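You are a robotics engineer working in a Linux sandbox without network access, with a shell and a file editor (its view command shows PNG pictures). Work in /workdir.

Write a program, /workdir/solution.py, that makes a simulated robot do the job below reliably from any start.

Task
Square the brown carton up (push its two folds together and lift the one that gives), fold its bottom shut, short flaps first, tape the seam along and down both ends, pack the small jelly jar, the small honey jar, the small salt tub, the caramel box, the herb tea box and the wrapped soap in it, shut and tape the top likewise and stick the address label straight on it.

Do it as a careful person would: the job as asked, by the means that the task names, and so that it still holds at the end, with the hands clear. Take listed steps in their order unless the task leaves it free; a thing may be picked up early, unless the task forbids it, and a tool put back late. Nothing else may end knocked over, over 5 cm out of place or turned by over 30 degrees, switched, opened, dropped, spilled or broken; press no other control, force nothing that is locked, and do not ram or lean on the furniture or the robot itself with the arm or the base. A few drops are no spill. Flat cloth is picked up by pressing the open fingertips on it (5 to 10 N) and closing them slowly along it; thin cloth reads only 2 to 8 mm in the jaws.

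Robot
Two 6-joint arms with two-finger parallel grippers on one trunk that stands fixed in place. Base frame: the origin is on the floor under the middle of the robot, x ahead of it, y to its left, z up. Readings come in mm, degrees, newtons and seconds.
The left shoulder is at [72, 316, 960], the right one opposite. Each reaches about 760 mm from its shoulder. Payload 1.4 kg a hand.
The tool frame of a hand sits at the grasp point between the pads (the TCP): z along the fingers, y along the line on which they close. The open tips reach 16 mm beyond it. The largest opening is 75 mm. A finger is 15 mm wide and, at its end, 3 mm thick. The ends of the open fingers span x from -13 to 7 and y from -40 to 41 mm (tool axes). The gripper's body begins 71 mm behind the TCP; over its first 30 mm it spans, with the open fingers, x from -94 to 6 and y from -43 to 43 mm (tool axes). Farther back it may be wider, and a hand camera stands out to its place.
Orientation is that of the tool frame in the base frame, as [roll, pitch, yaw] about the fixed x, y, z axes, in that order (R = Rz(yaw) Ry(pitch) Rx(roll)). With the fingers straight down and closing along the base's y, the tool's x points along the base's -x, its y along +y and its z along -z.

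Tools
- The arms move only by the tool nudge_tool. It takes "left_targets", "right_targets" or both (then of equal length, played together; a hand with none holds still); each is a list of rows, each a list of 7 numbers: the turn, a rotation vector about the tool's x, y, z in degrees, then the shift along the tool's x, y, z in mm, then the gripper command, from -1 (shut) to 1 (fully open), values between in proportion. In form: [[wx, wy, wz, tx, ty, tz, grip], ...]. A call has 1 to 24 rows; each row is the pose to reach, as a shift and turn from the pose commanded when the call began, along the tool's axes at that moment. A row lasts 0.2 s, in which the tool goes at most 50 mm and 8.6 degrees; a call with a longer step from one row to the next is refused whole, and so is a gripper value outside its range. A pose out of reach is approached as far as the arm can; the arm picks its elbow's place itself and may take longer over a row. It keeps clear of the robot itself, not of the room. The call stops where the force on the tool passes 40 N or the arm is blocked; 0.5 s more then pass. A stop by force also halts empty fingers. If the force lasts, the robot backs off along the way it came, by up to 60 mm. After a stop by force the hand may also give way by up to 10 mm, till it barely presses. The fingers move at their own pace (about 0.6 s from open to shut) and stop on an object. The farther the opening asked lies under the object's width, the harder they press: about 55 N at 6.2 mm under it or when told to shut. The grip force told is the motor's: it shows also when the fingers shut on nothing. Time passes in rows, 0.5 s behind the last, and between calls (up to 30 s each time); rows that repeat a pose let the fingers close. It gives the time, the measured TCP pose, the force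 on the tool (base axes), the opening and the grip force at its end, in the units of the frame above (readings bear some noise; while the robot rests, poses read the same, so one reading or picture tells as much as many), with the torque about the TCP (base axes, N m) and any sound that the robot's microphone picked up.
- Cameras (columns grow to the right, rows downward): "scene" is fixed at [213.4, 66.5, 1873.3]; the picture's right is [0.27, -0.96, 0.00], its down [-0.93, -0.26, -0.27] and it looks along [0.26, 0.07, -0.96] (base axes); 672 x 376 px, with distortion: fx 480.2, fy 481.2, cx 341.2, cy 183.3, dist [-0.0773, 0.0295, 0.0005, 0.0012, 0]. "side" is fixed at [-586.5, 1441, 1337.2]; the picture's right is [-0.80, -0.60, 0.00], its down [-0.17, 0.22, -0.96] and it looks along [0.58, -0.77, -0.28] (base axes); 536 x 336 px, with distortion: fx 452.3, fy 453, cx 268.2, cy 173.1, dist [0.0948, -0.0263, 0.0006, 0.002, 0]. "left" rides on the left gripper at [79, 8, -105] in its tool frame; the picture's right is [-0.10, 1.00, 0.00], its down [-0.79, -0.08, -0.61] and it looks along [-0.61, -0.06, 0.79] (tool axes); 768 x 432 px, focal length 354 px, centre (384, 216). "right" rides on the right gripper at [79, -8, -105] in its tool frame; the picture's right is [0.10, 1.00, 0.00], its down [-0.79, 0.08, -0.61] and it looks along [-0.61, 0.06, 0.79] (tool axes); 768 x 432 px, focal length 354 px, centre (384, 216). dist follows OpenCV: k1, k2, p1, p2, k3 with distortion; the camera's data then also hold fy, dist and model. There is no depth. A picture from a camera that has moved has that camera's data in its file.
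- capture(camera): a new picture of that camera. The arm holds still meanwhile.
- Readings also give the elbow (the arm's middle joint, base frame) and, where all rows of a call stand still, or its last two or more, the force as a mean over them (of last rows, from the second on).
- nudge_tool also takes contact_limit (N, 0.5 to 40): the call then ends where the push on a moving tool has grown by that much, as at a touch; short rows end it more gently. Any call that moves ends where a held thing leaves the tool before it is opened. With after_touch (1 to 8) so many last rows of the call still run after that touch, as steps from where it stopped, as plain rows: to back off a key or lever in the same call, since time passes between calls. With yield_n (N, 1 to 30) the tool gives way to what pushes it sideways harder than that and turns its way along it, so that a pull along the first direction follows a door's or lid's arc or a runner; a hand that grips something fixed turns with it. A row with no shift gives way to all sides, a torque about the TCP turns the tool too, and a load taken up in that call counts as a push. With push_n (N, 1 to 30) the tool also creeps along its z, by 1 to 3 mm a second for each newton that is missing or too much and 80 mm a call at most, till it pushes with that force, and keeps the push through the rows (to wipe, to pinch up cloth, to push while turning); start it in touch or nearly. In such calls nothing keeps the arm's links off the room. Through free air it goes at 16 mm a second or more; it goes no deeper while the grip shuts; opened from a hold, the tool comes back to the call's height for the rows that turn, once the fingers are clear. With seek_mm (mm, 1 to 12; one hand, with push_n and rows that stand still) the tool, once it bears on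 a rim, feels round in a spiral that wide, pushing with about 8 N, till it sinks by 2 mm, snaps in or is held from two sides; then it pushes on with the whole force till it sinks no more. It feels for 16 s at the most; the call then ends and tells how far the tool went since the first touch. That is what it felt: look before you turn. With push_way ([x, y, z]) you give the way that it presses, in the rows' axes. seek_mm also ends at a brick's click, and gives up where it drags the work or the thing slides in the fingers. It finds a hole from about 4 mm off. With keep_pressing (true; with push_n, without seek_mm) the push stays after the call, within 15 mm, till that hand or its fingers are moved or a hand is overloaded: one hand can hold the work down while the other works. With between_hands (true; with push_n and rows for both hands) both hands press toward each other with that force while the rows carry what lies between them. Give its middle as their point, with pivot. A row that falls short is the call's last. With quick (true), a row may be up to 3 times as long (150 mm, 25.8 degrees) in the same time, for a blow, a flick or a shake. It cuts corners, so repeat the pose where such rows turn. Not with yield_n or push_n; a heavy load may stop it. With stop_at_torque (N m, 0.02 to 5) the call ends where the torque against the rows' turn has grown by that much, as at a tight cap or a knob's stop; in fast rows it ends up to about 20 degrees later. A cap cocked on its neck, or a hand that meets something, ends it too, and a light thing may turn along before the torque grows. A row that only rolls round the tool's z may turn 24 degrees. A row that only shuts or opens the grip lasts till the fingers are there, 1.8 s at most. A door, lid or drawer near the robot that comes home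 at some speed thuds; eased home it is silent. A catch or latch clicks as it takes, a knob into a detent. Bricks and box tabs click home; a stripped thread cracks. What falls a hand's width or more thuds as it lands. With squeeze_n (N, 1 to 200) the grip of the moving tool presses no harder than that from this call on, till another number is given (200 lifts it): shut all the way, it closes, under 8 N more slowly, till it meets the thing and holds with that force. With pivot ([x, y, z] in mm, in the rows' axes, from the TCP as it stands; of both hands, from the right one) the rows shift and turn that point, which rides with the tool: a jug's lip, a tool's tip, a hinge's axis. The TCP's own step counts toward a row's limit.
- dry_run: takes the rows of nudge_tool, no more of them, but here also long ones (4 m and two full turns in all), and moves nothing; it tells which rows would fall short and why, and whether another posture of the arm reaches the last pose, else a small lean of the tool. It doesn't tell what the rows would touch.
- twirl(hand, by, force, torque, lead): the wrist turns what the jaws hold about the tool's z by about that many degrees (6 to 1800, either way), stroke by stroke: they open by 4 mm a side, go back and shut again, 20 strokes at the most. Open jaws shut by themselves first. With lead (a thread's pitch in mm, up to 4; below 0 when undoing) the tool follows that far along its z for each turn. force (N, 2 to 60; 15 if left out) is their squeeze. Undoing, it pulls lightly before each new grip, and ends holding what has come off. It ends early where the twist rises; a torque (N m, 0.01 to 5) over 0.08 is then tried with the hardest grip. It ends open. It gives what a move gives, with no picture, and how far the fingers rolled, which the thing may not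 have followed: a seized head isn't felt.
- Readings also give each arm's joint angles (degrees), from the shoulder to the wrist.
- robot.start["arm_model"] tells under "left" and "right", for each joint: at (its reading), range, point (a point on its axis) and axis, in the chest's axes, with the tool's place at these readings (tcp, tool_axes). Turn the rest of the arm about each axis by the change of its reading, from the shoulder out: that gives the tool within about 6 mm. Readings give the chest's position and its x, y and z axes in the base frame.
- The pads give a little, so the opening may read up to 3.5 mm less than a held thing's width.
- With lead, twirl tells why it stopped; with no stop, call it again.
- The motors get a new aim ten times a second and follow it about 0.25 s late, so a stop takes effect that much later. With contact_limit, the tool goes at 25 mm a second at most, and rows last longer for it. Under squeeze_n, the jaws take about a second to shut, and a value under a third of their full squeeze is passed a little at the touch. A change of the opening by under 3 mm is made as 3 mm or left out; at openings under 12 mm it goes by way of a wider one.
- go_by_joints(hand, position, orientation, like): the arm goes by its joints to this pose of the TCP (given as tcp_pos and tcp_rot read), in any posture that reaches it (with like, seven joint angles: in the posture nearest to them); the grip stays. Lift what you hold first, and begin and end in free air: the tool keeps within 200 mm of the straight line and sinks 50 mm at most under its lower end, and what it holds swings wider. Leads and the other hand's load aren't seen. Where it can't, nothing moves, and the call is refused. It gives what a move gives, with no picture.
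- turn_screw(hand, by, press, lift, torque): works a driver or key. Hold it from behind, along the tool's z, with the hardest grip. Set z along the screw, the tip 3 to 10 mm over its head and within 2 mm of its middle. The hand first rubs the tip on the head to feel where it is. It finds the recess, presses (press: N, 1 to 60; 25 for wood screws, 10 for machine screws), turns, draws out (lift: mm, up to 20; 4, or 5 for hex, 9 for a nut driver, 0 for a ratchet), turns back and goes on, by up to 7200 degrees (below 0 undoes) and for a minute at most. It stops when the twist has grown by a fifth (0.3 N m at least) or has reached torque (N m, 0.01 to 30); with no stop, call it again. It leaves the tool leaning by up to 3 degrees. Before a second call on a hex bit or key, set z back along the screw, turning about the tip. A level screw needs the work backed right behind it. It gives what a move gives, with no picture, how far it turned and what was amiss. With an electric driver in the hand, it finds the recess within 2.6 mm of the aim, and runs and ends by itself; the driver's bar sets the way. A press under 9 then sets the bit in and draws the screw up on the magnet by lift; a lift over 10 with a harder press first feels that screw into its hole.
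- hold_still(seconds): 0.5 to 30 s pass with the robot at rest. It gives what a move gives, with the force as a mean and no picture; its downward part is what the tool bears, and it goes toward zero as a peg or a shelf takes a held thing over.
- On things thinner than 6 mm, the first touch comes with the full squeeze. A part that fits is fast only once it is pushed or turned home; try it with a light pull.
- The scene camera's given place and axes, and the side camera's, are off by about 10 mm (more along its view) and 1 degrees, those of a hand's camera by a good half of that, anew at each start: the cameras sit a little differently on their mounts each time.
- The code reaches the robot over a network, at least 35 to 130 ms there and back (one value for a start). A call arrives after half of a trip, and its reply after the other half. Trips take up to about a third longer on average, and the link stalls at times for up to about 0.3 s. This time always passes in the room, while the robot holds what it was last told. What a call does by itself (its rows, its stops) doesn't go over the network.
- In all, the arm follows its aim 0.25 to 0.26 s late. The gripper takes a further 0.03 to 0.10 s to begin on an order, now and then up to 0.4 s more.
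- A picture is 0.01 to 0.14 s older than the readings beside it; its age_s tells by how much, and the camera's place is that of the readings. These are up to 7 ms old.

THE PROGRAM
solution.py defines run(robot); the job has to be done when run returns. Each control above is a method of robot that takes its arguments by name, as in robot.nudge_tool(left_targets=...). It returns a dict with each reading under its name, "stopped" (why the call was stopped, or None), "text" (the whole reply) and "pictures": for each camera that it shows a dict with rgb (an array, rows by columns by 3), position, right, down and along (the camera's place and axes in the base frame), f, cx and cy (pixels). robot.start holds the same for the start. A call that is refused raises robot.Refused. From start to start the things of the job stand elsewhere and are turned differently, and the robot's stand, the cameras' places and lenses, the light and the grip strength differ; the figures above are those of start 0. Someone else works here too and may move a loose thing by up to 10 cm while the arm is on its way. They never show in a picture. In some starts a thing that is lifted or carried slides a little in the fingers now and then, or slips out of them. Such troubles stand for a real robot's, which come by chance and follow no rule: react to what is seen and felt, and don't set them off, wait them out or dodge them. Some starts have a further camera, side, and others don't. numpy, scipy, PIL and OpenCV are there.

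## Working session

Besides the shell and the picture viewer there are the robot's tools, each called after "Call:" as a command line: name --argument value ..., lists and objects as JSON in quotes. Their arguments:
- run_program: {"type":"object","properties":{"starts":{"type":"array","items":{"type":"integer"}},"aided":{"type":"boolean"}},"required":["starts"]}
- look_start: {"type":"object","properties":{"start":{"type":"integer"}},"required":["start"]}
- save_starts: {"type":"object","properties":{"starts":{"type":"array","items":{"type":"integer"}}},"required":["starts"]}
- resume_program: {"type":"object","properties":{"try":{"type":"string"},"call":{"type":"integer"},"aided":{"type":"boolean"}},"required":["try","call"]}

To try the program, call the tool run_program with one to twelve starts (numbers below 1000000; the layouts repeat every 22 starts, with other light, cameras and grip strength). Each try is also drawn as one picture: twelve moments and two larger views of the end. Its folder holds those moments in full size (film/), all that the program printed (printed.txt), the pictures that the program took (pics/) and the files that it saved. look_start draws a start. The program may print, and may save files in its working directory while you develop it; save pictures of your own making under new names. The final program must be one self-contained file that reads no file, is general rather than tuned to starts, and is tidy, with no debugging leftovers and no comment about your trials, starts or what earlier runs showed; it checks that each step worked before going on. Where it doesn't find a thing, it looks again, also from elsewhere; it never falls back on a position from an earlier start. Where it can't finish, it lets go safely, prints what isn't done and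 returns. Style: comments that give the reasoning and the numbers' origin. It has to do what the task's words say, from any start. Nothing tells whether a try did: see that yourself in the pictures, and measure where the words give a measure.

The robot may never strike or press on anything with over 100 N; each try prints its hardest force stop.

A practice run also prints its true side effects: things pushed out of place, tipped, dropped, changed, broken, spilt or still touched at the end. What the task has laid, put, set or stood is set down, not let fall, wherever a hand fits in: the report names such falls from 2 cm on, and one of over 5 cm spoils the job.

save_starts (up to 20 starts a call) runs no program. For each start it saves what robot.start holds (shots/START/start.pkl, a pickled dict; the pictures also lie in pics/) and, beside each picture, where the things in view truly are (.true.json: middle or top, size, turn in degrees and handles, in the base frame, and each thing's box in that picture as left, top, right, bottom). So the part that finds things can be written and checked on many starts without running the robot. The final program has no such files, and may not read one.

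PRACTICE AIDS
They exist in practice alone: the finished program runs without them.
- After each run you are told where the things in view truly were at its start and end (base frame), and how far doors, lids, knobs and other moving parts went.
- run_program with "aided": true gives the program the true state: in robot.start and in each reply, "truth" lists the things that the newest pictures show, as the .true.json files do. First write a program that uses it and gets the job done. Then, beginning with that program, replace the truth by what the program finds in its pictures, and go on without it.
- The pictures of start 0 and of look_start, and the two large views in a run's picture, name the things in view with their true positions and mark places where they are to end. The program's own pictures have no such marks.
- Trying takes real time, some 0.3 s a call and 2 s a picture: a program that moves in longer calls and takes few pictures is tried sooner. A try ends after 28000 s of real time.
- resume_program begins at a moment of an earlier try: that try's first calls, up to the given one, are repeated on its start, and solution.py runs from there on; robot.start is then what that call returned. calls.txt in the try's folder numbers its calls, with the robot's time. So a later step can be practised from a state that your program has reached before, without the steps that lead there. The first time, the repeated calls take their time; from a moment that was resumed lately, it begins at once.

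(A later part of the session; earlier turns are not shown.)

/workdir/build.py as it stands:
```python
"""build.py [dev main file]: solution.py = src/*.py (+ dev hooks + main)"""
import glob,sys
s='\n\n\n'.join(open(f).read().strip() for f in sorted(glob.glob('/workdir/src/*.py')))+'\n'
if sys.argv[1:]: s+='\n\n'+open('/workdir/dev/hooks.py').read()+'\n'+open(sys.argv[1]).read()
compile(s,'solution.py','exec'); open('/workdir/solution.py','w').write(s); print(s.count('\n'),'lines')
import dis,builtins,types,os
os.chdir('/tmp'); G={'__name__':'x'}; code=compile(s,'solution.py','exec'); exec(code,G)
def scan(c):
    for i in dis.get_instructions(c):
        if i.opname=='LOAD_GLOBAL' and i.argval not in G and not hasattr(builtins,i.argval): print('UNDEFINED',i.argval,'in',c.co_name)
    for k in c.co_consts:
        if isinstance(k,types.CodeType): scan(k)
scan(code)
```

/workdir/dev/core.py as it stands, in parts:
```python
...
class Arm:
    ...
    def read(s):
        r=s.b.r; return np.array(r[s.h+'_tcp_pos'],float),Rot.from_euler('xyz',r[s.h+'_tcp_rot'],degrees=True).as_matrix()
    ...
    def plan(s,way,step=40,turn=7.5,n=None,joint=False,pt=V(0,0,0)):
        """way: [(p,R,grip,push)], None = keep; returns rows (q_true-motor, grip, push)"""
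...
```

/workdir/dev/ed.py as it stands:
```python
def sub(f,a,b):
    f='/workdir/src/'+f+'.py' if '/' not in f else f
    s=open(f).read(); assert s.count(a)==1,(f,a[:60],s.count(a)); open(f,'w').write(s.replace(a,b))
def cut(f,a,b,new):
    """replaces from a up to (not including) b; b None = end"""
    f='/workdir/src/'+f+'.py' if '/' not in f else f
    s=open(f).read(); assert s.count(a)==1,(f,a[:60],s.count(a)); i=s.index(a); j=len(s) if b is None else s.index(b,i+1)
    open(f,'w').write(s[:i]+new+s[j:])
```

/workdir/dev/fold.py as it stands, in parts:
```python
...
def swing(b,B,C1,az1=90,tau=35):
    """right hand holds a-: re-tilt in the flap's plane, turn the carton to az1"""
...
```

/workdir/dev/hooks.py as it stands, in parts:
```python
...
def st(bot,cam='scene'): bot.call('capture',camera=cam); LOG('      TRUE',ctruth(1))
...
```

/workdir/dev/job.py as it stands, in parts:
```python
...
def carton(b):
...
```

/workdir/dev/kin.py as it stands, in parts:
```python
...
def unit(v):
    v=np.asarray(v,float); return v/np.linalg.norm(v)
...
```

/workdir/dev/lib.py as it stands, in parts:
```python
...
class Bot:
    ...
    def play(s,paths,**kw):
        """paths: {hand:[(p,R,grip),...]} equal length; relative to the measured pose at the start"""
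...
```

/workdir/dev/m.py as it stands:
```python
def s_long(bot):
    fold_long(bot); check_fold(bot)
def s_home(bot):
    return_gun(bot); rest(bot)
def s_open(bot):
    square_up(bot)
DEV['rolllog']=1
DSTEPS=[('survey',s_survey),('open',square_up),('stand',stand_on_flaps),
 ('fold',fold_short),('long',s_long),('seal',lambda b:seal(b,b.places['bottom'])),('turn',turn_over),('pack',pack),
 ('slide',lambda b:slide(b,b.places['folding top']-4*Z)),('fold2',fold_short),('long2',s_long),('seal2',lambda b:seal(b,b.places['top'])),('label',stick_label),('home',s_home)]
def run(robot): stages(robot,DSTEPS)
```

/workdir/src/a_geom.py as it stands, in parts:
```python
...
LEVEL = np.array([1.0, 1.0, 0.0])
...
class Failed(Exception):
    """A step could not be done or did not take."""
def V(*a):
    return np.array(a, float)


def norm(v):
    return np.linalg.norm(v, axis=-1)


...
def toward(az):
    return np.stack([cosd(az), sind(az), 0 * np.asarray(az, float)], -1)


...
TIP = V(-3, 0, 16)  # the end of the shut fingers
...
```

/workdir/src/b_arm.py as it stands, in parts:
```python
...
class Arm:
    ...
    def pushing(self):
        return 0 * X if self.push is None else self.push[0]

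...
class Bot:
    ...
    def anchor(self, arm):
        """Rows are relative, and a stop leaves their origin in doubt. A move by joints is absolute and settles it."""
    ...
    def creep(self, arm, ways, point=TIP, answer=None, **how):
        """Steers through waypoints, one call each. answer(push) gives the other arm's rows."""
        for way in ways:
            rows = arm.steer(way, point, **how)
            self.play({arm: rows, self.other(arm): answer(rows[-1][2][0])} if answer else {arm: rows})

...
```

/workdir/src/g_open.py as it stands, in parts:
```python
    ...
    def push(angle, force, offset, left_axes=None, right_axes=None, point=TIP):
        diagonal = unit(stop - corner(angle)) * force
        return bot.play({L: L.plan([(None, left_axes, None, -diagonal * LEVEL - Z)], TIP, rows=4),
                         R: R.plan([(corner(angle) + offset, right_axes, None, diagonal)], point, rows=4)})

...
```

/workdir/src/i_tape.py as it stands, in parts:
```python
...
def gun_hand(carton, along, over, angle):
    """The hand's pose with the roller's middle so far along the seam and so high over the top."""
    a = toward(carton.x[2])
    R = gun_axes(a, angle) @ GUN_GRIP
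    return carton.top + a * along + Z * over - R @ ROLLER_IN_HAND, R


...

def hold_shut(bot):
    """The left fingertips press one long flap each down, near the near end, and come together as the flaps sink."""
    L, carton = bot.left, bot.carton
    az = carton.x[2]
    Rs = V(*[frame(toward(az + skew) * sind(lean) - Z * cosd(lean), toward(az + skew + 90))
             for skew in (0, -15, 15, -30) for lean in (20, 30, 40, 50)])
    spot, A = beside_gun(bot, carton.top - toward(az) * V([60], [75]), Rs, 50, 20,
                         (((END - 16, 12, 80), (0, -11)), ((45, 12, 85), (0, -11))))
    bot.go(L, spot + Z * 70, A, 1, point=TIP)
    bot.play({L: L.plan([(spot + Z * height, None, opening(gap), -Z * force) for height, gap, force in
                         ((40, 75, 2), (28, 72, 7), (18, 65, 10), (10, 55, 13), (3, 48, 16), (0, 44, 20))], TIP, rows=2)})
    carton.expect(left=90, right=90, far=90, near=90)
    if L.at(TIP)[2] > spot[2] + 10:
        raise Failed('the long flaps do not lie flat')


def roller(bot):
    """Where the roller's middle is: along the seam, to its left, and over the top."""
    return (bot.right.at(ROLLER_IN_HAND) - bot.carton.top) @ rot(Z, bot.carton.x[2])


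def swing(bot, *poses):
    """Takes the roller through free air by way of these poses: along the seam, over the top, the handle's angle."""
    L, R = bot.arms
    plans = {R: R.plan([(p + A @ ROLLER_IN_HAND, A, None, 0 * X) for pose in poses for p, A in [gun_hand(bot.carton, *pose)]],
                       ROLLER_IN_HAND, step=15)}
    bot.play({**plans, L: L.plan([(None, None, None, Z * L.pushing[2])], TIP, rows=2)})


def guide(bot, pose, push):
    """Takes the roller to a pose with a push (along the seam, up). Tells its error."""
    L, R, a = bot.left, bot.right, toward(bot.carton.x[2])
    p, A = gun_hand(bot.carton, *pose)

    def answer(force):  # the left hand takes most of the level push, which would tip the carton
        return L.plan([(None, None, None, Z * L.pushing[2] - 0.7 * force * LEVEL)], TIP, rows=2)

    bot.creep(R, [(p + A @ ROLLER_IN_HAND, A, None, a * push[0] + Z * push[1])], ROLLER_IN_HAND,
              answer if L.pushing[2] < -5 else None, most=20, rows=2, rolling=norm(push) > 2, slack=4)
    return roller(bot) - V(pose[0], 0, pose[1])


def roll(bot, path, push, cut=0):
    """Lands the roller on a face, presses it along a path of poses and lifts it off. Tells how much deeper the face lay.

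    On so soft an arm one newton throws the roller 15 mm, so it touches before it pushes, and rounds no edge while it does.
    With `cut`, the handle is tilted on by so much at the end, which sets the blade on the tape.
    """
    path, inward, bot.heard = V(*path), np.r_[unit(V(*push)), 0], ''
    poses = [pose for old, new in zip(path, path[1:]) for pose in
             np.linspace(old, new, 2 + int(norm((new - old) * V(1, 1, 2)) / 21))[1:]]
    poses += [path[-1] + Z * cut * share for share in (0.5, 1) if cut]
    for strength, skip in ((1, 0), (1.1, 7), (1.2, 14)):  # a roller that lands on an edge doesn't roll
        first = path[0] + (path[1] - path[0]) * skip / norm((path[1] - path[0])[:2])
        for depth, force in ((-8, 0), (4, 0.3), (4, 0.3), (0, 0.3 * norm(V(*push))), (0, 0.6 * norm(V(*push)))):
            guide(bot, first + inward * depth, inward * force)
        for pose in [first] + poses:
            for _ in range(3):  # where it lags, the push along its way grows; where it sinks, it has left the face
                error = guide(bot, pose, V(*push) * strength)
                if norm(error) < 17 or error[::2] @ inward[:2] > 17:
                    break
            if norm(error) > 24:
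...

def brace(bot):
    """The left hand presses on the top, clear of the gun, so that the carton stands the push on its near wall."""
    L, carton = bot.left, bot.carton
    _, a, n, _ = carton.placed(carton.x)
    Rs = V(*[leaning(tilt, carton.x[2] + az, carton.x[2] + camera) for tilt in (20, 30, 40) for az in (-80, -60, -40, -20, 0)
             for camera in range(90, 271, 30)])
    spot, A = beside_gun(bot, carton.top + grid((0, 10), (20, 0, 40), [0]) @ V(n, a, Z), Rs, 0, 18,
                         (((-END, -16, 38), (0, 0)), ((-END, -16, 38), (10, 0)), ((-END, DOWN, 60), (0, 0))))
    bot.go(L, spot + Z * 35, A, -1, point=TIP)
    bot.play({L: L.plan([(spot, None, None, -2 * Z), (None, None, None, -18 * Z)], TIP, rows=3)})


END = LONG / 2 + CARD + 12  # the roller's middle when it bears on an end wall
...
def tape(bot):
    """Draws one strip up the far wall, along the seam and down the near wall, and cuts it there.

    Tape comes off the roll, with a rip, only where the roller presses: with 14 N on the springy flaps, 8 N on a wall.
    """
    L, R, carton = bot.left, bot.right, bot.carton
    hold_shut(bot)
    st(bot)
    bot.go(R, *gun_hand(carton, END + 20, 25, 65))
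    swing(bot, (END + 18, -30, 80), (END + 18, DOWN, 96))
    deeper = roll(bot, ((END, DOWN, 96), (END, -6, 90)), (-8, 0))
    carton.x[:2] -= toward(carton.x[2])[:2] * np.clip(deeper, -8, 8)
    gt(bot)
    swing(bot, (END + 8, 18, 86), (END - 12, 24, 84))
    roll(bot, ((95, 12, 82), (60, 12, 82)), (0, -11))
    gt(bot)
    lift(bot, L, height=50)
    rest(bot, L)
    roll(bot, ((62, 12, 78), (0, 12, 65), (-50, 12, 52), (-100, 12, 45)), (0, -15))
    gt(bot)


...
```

View /workdir/v/a.png

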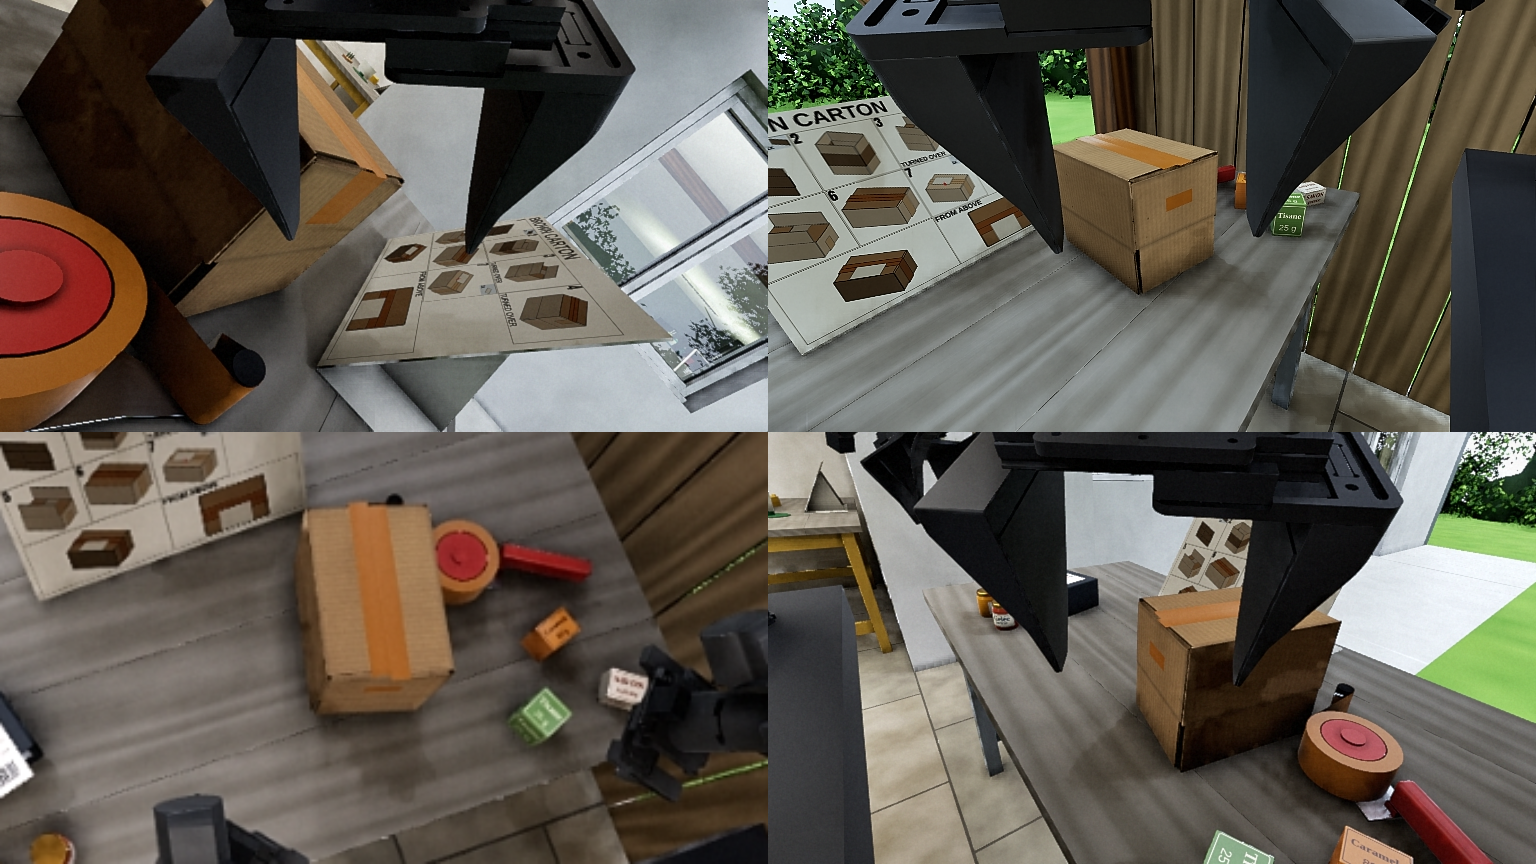

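```bash
cd /workdir; cat dev/ed.py; cat > /tmp/e1.py <<'E'
exec(open('/workdir/dev/ed.py').read())
cut('i_tape','def swing(bot','def brace(bot','''def swing(bot, *poses):
    """Takes the roller through free air by way of these poses: along the seam, over the top, the handle's angle."""
    L, R = bot.arms
    plans = {R: R.plan([(p + A @ ROLLER_IN_HAND, A, None, 0 * X) for pose in poses for p, A in [gun_hand(bot.carton, *pose)]],
                       ROLLER_IN_HAND, step=15)}
    bot.play({**plans, L: L.plan([(None, None, None, Z * L.pushing[2])], TIP, rows=2)})
    if R.adrift:
        bot.anchor(R)


def guide(bot, pose, push):
    """Takes the roller to a pose with a push (along the seam, up). Tells how far it is off."""
    L, R, a = bot.left, bot.right, toward(bot.carton.x[2])
    p, A = gun_hand(bot.carton, *pose)

    def answer(force):  # the left hand takes most of the level push, which would tip the carton
        return L.plan([(None, None, None, Z * L.pushing[2] - 0.7 * force * LEVEL)], TIP, rows=2)

    bot.creep(R, [(p + A @ ROLLER_IN_HAND, A, None, a * push[0] + Z * push[1])], ROLLER_IN_HAND,
              answer if L.pushing[2] < -5 else None, most=np.hypot(norm(push), 4.5), rows=2, rolling=True, slack=4)
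    if R.adrift:  # a stop also ends the left hand's hold
        swing(bot, pose - 25 * push / (norm(push) + 1e-6))
        raise Failed('the tape gun was blocked')
    return norm(roller(bot) - V(pose[0], 0, pose[1]))


def roll(bot, path, push, cut=0):
    """Lands the roller on a face, presses it along a path of poses and lifts it off. Tells how much deeper the face lay.

    On so soft an arm one newton throws the roller 15 mm, so it touches before it pushes, and rounds no edge while it does.
    With `cut`, the handle is tilted on by so much at the end, which sets the blade on the tape.
    """
    path, inward, full, bot.heard = V(*path), np.r_[unit(V(*push)), 0], norm(V(*push)), ''
    poses = [pose for old, new in zip(path, path[1:]) for pose in
             np.linspace(old, new, 2 + int(norm((new - old) * V(1, 1, 2)) / 21))[1:]]
    poses += [path[-1] + Z * cut * share for share in (0.5, 1) if cut]

    def depth():
        return (roller(bot)[::2] - path[0, :2]) @ inward[:2]

    for strength, skip in ((1, 0), (1.15, 7), (1.3, 14)):  # a roller that lands on an edge doesn't roll
        first = path[0] + (path[1] - path[0]) * skip / norm((path[1] - path[0])[:2])
        guide(bot, first - inward * 14, 0 * X)
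        for deeper, force in ((6, 0.3), (6, 0.3), (5, 0.5), (0, 0.2 * full), (0, 0.55 * full)):
            guide(bot, first + inward * (depth() + deeper), inward * force)
        for pose in [first] + poses:
            for _ in range(3):  # where it lags, the push along its way grows; where it sinks, it has left the face
                face = np.clip(depth(), -25, 20)
                error = guide(bot, pose + inward * face, inward * full * strength)
                if error < 11 or depth() > 22:
                    break
            if error > 22 or depth() > 22:
                break
        rolled = (error <= 22 and depth() <= 22 or pose is poses[-1]) and 'rip' in bot.heard
        swing(bot, pose + inward * face, pose + inward * (min(face, 0) - 10))
        if rolled:
            return face
        swing(bot, pose - inward * 25, path[0] - inward * 25)
    raise Failed('the tape did not take')


''')
sub('i_tape','(END, -6, 90)), (-8, 0))','(END, -12, 90)), (-8, 0))')
sub('i_tape','((95, 12, 82), (60, 12, 82))','((85, 12, 82), (52, 12, 82))')
sub('i_tape','roll(bot, ((62, 12, 78), (0, 12, 65), (-50, 12, 52), (-100, 12, 45)), (0, -15))','roll(bot, ((54, 12, 78), (0, 12, 65), (-50, 12, 52), (-88, 12, 45)), (0, -11))')
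sub('i_tape','''    hold_shut(bot)
    st(bot)
''','''    hold_shut(bot)
''')
E
python3 /tmp/e1.py && python3 build.py dev/m.py; cat src/f_carry.py src/j_turn.py
```

```text
def sub(f,a,b):
    f='/workdir/src/'+f+'.py' if '/' not in f else f
    s=open(f).read(); assert s.count(a)==1,(f,a[:60],s.count(a)); open(f,'w').write(s.replace(a,b))
def cut(f,a,b,new):
    """replaces from a up to (not including) b; b None = end"""
    f='/workdir/src/'+f+'.py' if '/' not in f else f
    s=open(f).read(); assert s.count(a)==1,(f,a[:60],s.count(a)); i=s.index(a); j=len(s) if b is None else s.index(b,i+1)
    open(f,'w').write(s[:i]+new+s[j:])
2951 lines
# =====================================================================================
# Carrying the goods
# =====================================================================================
PINCH = V(-3, 0, 6)  # the middle of what the pads touch in a shallow grip
DEPTH = 15.0  # how far under a thing's top that point goes


def grips(item):
    """Tool axes that close level on the item: from all sides, leaning about the closing line."""
    headings = np.arange(0, 360, 15) if item.round else item.x[2] + np.arange(0, 360, 90)
    return np.array([tool(lean, yaw=h) for h in headings for lean in (0, -10, 10, -20, 20, 30, 40, 50)])


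def rate_grips(bot, arm, item, Rs, p):
    """The merit of coming down with these tool axes on the item as it would stand at p."""
    tcps = (p + Z * (item.size[2] - DEPTH) - Rs @ PINCH)[:, None] + V(0 * Z, 65 * Z)
    merit = bot.rate(arm, tcps, Rs[:, None], 75, bot.obstacles(item), 8, False, weight=3)
    return merit + 12 * (-Rs[:, 2, 2] - 1)


def width_in(item, R):
    return item.size[1] if item.round else abs(R[:, 1] @ rot(Z, item.x[2])) @ item.size


def take(bot, arm, item, choose):
    """Picks the item up with the tool axes that choose() gives for it as it stands."""
    for _ in range(4):
        R, yaw = choose(), item.x[2]
        bot.go(arm, item.p + Z * (item.size[2] + 55), R, 1, point=PINCH)
        if follow(bot, item, arm) > 25 or not item.round and abs(wrap(item.x[2] - yaw, 90)) > 20:
            continue
        R = R if item.round else rot(Z, wrap(item.x[2] - yaw, 90)) @ R
        p, width = item.p + Z * (item.size[2] - DEPTH), width_in(item, R)
        bot.play({arm: arm.plan([(p + Z * 40, R), (p + Z * 15,), (p,)], PINCH, step=20)})
        if arm.at(PINCH)[2] < p[2] + 8:  # otherwise a finger stands on something
            # Thin cartons are spoilt by a hard grip; glass is heavier and takes more.
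            bot.play({arm: arm.plan([(None, None, -1)])}, squeeze_n=25 if item.round else 12)
            if abs(arm.gap - width + 1) < 6:
                arm.load = item.weight, PINCH + R.T @ Z * (DEPTH - item.size[2] / 2)
                arm.held, item.grasp = V((*(PINCH + R.T @ Z * (27 + DEPTH - item.size[2])), 27)), (R, item.x[2])
                bot.move(arm, p + Z * 80, point=PINCH, step=25)
                if arm.gap > width - 8:
                    bot.things.remove(item)
                    item.holder = arm
                    return
                arm.load = arm.held = None
        bot.play({arm: arm.plan([(None, None, 1), (p + Z * 80,)], PINCH)})
    raise Failed(f'the {item.name} could not be picked up')


def put(bot, arm, item, p, R, rise=70):
    """Sets the held item down at p with the tool at R. If it slips out on the way, it is looked for."""
    width, grip = width_in(item, item.grasp[0]), p + Z * (item.size[2] - DEPTH)
    bot.go(arm, grip + Z * rise, R, point=PINCH)
    if arm.gap > width - 8:
        bot.play({arm: arm.plan([(grip + Z * 15,)], PINCH, step=25) + arm.plan([(grip,)], PINCH, rows=1)})
    held = arm.gap > width - 8
    arm.load = arm.held = item.holder = None
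    bot.play({arm: arm.plan([(None, None, opening(min(75, width + 12)))])}, squeeze_n=200)
    bot.move(arm, grip + Z * rise, point=PINCH, step=25)
    item.x = V(p[0], p[1], item.grasp[1] + heading(R @ item.grasp[0].T @ X))
    bot.things.append(item)
    if not held:
        look_for(bot, item, [], [arm])


def hand_for(bot, item):
    return bot.left if item.round else bot.right


def easiest(bot, items):
    """Of these items the one that leaves the hand most room, or a neighbour that has to go first."""
    def merit(item):
        return rate_grips(bot, hand_for(bot, item), item, grips(item), item.p).max()

    best = max(items, key=merit)
    if merit(best) > 12:
        return best
    return max([item for item in bot.items if item in bot.things and norm(item.p - best.p) < 110], key=merit)


def free_spot(bot, item, zone):
    """A place outside the zone where the upright hand reaches the item well."""
    spots = grid(np.arange(max(bot.edge + 60, 290), 620, 15), np.arange(bot.fence + 85, 660, 15), [TABLE])
    out = norm((spots - base(hand_for(bot, item).side)) * LEVEL)
    room, zone = distance(spots + Z * 30, bot.obstacles(item)), zone + hand_zone(bot.right, [gun_grip(bot.gun.x)])
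    merit = np.minimum(room, 85) + np.minimum(distance(spots, zone) - 40, 0) * 3 - 0.02 * norm(spots - item.p) \
        - np.maximum(out - 450, 0) * 0.5 - np.maximum(270 - out, 0)
    return spots[merit.argmax()]


def best_turn(bot, arm, item, R, spot):
    """The merit of setting the item down there from this grip, and the tool axes that do it best."""
    turns = np.arange(-90, 91, 15)
    Rs = rv(turns[:, None] * Z) @ R
    merit = rate_grips(bot, arm, item, Rs, spot) - 0.02 * abs(turns)
    return merit.max(), Rs[merit.argmax()]


def put_aside(bot, arm, zone):
    item = next(item for item in bot.items if item.holder is arm)
    spot = free_spot(bot, item, zone)
    put(bot, arm, item, spot, best_turn(bot, arm, item, item.grasp[0], spot)[1])


def set_aside(bot, item, zone):
    arm, spot = hand_for(bot, item), free_spot(bot, item, zone)

    def choose():
        Rs = grips(item)
        merit = rate_grips(bot, arm, item, Rs, item.p)
        return Rs[max(merit.argsort()[-10:], key=lambda i: merit[i] + best_turn(bot, arm, item, Rs[i], spot)[0])]

    take(bot, arm, item, choose)
    put_aside(bot, arm, zone)


def hand_zone(arm, poses):
    """Where goods would be in the way of the open hand at these poses."""
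    return [block(middle * LEVEL + Z * TABLE, (radius, radius, 99)) for pose in poses
            for middle, radius in zip(*arm.balls(arm.reach(*pose)[0], 75)) if middle[2] - radius < TABLE + 70]


def clear_for(bot, arm, poses):
    zone = hand_zone(arm, poses)
    for item in bot.items:
        if zone and item in bot.things and distance(item.p, zone) < 28:
            set_aside(bot, item, zone + standing_zone(bot))
# =====================================================================================
# Turning the carton over. On its flaps it offers nothing to grip, so it is pinched by its long walls
# and rolled onto its far end. The fingers' backs are slippery: the right hand bears it with the edge
# of a pad, and the left fingertip only backs that up. On end, it is taken by a flap.
# =====================================================================================
PAD = V(-3, -37.5, 16)  # the end of the right hand's outer pad
SQUEEZE = 6.0  # from about 9 N on, the soft arms twist aside
# The pinch, 30 mm from the top and the near end, as the carton rolls over the flaps' edge: how far along the
# seam from the carton's middle, how high, and how far the right hand leans back. It turns with the carton at first.
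ROLL = ((-80, 149, 58), (-78, 175, 54), (-72, 205, 45), (-62, 231, 30), (-45, 250, 12), (-10, 245, 10), (25, 232, 10),
        (55, 215, 10), (75, 200, 10), (88, 187, 10))


def backing_axes(bot):
    """The left tool's axes against the seam. It leans well into its wall and stays beside what the carton sweeps."""
    x, turn = bot.carton.x, rot(Z, bot.carton.x[2])
    Rs = V(*[rot(z, spin) @ frame(z, Y) for tilt in (45, 55, 65) for az in range(-90, -39, 10) for spin in range(0, 360, 20)
             for z in [toward(az) * sind(tilt) - Z * cosd(tilt)]])
    spots = local(x, [(along, HALF + off, height) for along, height, _ in ROLL[::3] for off in (0, 25)])
    swept = block(local(x, 150 * Z), (250, HALF, 200), turn)
    merit = bot.rate(bot.left, spots - (turn @ Rs @ TIP)[:, None], (turn @ Rs)[:, None], 0, fixtures(bot) + [swept], 12, other=((), ()))
    return Rs[(merit - 20 * Rs[:, 1, 2]).argmax()]


def bearing(x, along, height, lean, off):
    """The right pad's place and the tool axes. The pad bites while it is within about 40 degrees of the wall."""
    return (local(x, (along, -HALF - off, height)),
            rot(Z, x[2]) @ frame(Y * sind(40) + (X * sind(lean) - Z * cosd(lean)) * cosd(40), Y))


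def first_pinch(carton):
    p, R = bearing(carton.x, *ROLL[0], 10)
    return p - R @ PAD, R


def tip_over(bot):
    L, R, carton = bot.left, bot.right, bot.carton
    backing = backing_axes(bot)

    def ways(along, height, lean, off=0, force=0):
        turn = rot(Z, carton.x[2])
        # Pushing a little higher, the left finger keeps its side from sagging.
        return {L: (local(carton.x, (along, HALF + off, height + 6)), turn @ backing, -1, -force * turn[:, 1]),
                R: (*bearing(carton.x, along, height, lean, off), 1, force * turn[:, 1])}

    def pinch(*step):
        ran = bot.play({arm: arm.plan([way], point, rows=3) for (arm, way), point in zip(ways(*step).items(), (TIP, PAD))})
        return ran and abs(norm(L.at(TIP) - R.at(PAD)) - 2 * (HALF + step[3])) < 25

    for _ in range(4):
        for (arm, way), point in zip(ways(*ROLL[0], 30).items(), (TIP, PAD)):
            bot.go(arm, *way[:3], point=point)
        if follow(bot, carton, None, L, R) < 15:
            break
    for off, force in ((10, 0), (-1, 0), (0, 2), (0, SQUEEZE)):
        pinch(*ROLL[0], off, force)
    for along, height, lean in ROLL:
        if not pinch(along, height, lean, 0, SQUEEZE):
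            break
    for step in ((height, lean, 0, 2), (height + 3, lean, 0), (height + 20, lean + 10, 25)):
        pinch(along, *step)
    recognise(bot, Carton((*local(carton.x, X * 66)[:2], carton.x[2], 90, 0, 0, 0, 0), 'on end'), carton)


def turn_over(bot):
    for _ in range(6):
        if bot.carton.state == 'upright':
            return
        if bot.carton.state == 'on flaps':
            shove(bot, bot.places['bottom'], 25)
            tip_over(bot)
        elif stand(bot, bot.right, bot.places['packing'], 'upright'):
            let_go(bot, bot.right)
            recognise(bot, bot.carton)
    raise Failed('the carton could not be turned over')
```

Call:
resume_program --try "100_start9" --call 245 --aided true

```text
start 9: the program ran to its end; ended at 775 s after 320 calls; force stops 0; side effects: parcel left is still touched; picture: runs/101_start9/film.png
truly, at the start (base frame, mm): brown carton middle [477.0, 170.0, 722.0], turned -54.0 degrees; small jelly jar middle [419.0, 429.0, 751.0], turned -41.0 degrees; brown carton inside top [441.0, 144.0, 798.0], turned -54.0 degrees; small honey jar middle [410.0, 520.0, 751.0], turned 40.0 degrees; small salt tub middle [551.0, 598.0, 750.0], turned -99.0 degrees; caramel box middle [364.0, 2.0, 750.0], turned -71.0 degrees; herb tea box middle [366.0, -135.0, 752.0], turned -157.0 degrees; wrapped soap middle [386.0, -399.0, 737.0], turned -124.0 degrees; address label middle [563.0, 470.0, 795.0], turned -73.0 degrees; brown carton front bottom flap middle [405.0, 119.0, 722.0], turned to 0.0 degrees (shut 90.0, open 0.0); brown carton left bottom flap middle [388.0, 149.0, 728.0], turned to 0.0 degrees (shut 90.0, open 0.0); brown carton back bottom flap middle [493.0,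 -3.0, 731.0], turned to 0.0 degrees (shut 90.0, open 0.0); brown carton right bottom flap middle [516.0, -29.0, 724.0], turned to -0.0 degrees (shut 90.0, open 0.0); brown carton left wall middle [457.0, 199.0, 728.0], turned to 2.0 degrees (shut 90.0, open 0.0); brown carton back wall middle [565.0, 49.0, 731.0], turned to 178.0 degrees (shut 90.0, open 0.0); brown carton left top flap middle [526.0, 249.0, 728.0], turned to 0.0 degrees (shut 90.0, open 0.0)
truly, at the end (base frame, mm): brown carton middle [427.0, -105.0, 846.0], turned -29.0 degrees; small jelly jar middle [419.0, 429.0, 751.0], turned -41.0 degrees; brown carton inside top [465.0, -38.0, 891.0], turned -29.0 degrees; small honey jar middle [410.0, 520.0, 751.0], turned 40.0 degrees; small salt tub middle [551.0, 598.0, 750.0], turned -99.0 degrees; caramel box middle [490.0, -323.0, 750.0], turned -71.0 degrees; herb tea box middle [386.0, -260.0, 752.0], turned -156.0 degrees; wrapped soap middle [386.0, -399.0, 737.0], turned -124.0 degrees; address label middle [563.0, 470.0, 795.0], turned -73.0 degrees; brown carton left bottom flap middle [402.0, -4.0, 893.0], turned to 90.0 degrees (shut 90.0, open 0.0); brown carton left wall middle [370.0, 16.0, 846.0], turned to 87.5 degrees (shut 90.0, open 0.0); brown carton back wall middle [508.0, 26.0, 846.0], turned to 92.5 degrees (shut 90.0, open 0.0); brown carton front bottom flap middle [446.0, -71.0, 897.0], turned to 90.3 degrees (shut 90.0, open 0.0); brown carton back bottom flap middle [489.0, -7.0, 897.0], turned to 90.3 degrees (shut 90.0, open 0.0); brown carton left top flap middle [370.0, 16.0, 762.0], turned to 0.4 degrees (shut 90.0, open 0.0); brown carton back top flap middle [507.0, 25.0, 758.0], turned to 1.6 degrees (shut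 90.0, open 0.0)
truly, parts that move: brown carton front bottom flap turns from 90 (shut) to 0 (open) degrees: 0 at the start, -0.3 to 90.3 on the way, 90.3 at the end; brown carton left bottom flap turns from 90 (shut) to 0 (open) degrees: 0 at the start, 0 to 94.1 on the way, 90 at the end; brown carton back bottom flap turns from 90 (shut) to 0 (open) degrees: 0 at the start, 0 to 90.3 on the way, 90.3 at the end; brown carton right bottom flap turns from 90 (shut) to 0 (open) degrees: -0 at the start, -0 to 90 on the way, 90 at the end; brown carton left wall turns from 90 (shut) to 0 (open) degrees: 2 at the start, 2 to 87.5 on the way, 87.5 at the end; brown carton back wall turns from 90 (shut) to 0 (open) degrees: 178 at the start, 92.5 to 178 on the way, 92.5 at the end; brown carton left top flap turns from 90 (shut) to 0 (open) degrees: 0 at the start, 0 to 0.4 on the way, 0.4 at the end; brown carton right wall turns from 90 (shut) to 0 (open) degrees: 87.4 at the start, 87.4 to 87.5 on the way, 87.5 at the end
FAILED turn Failed('the right arm was stopped on its way')
```

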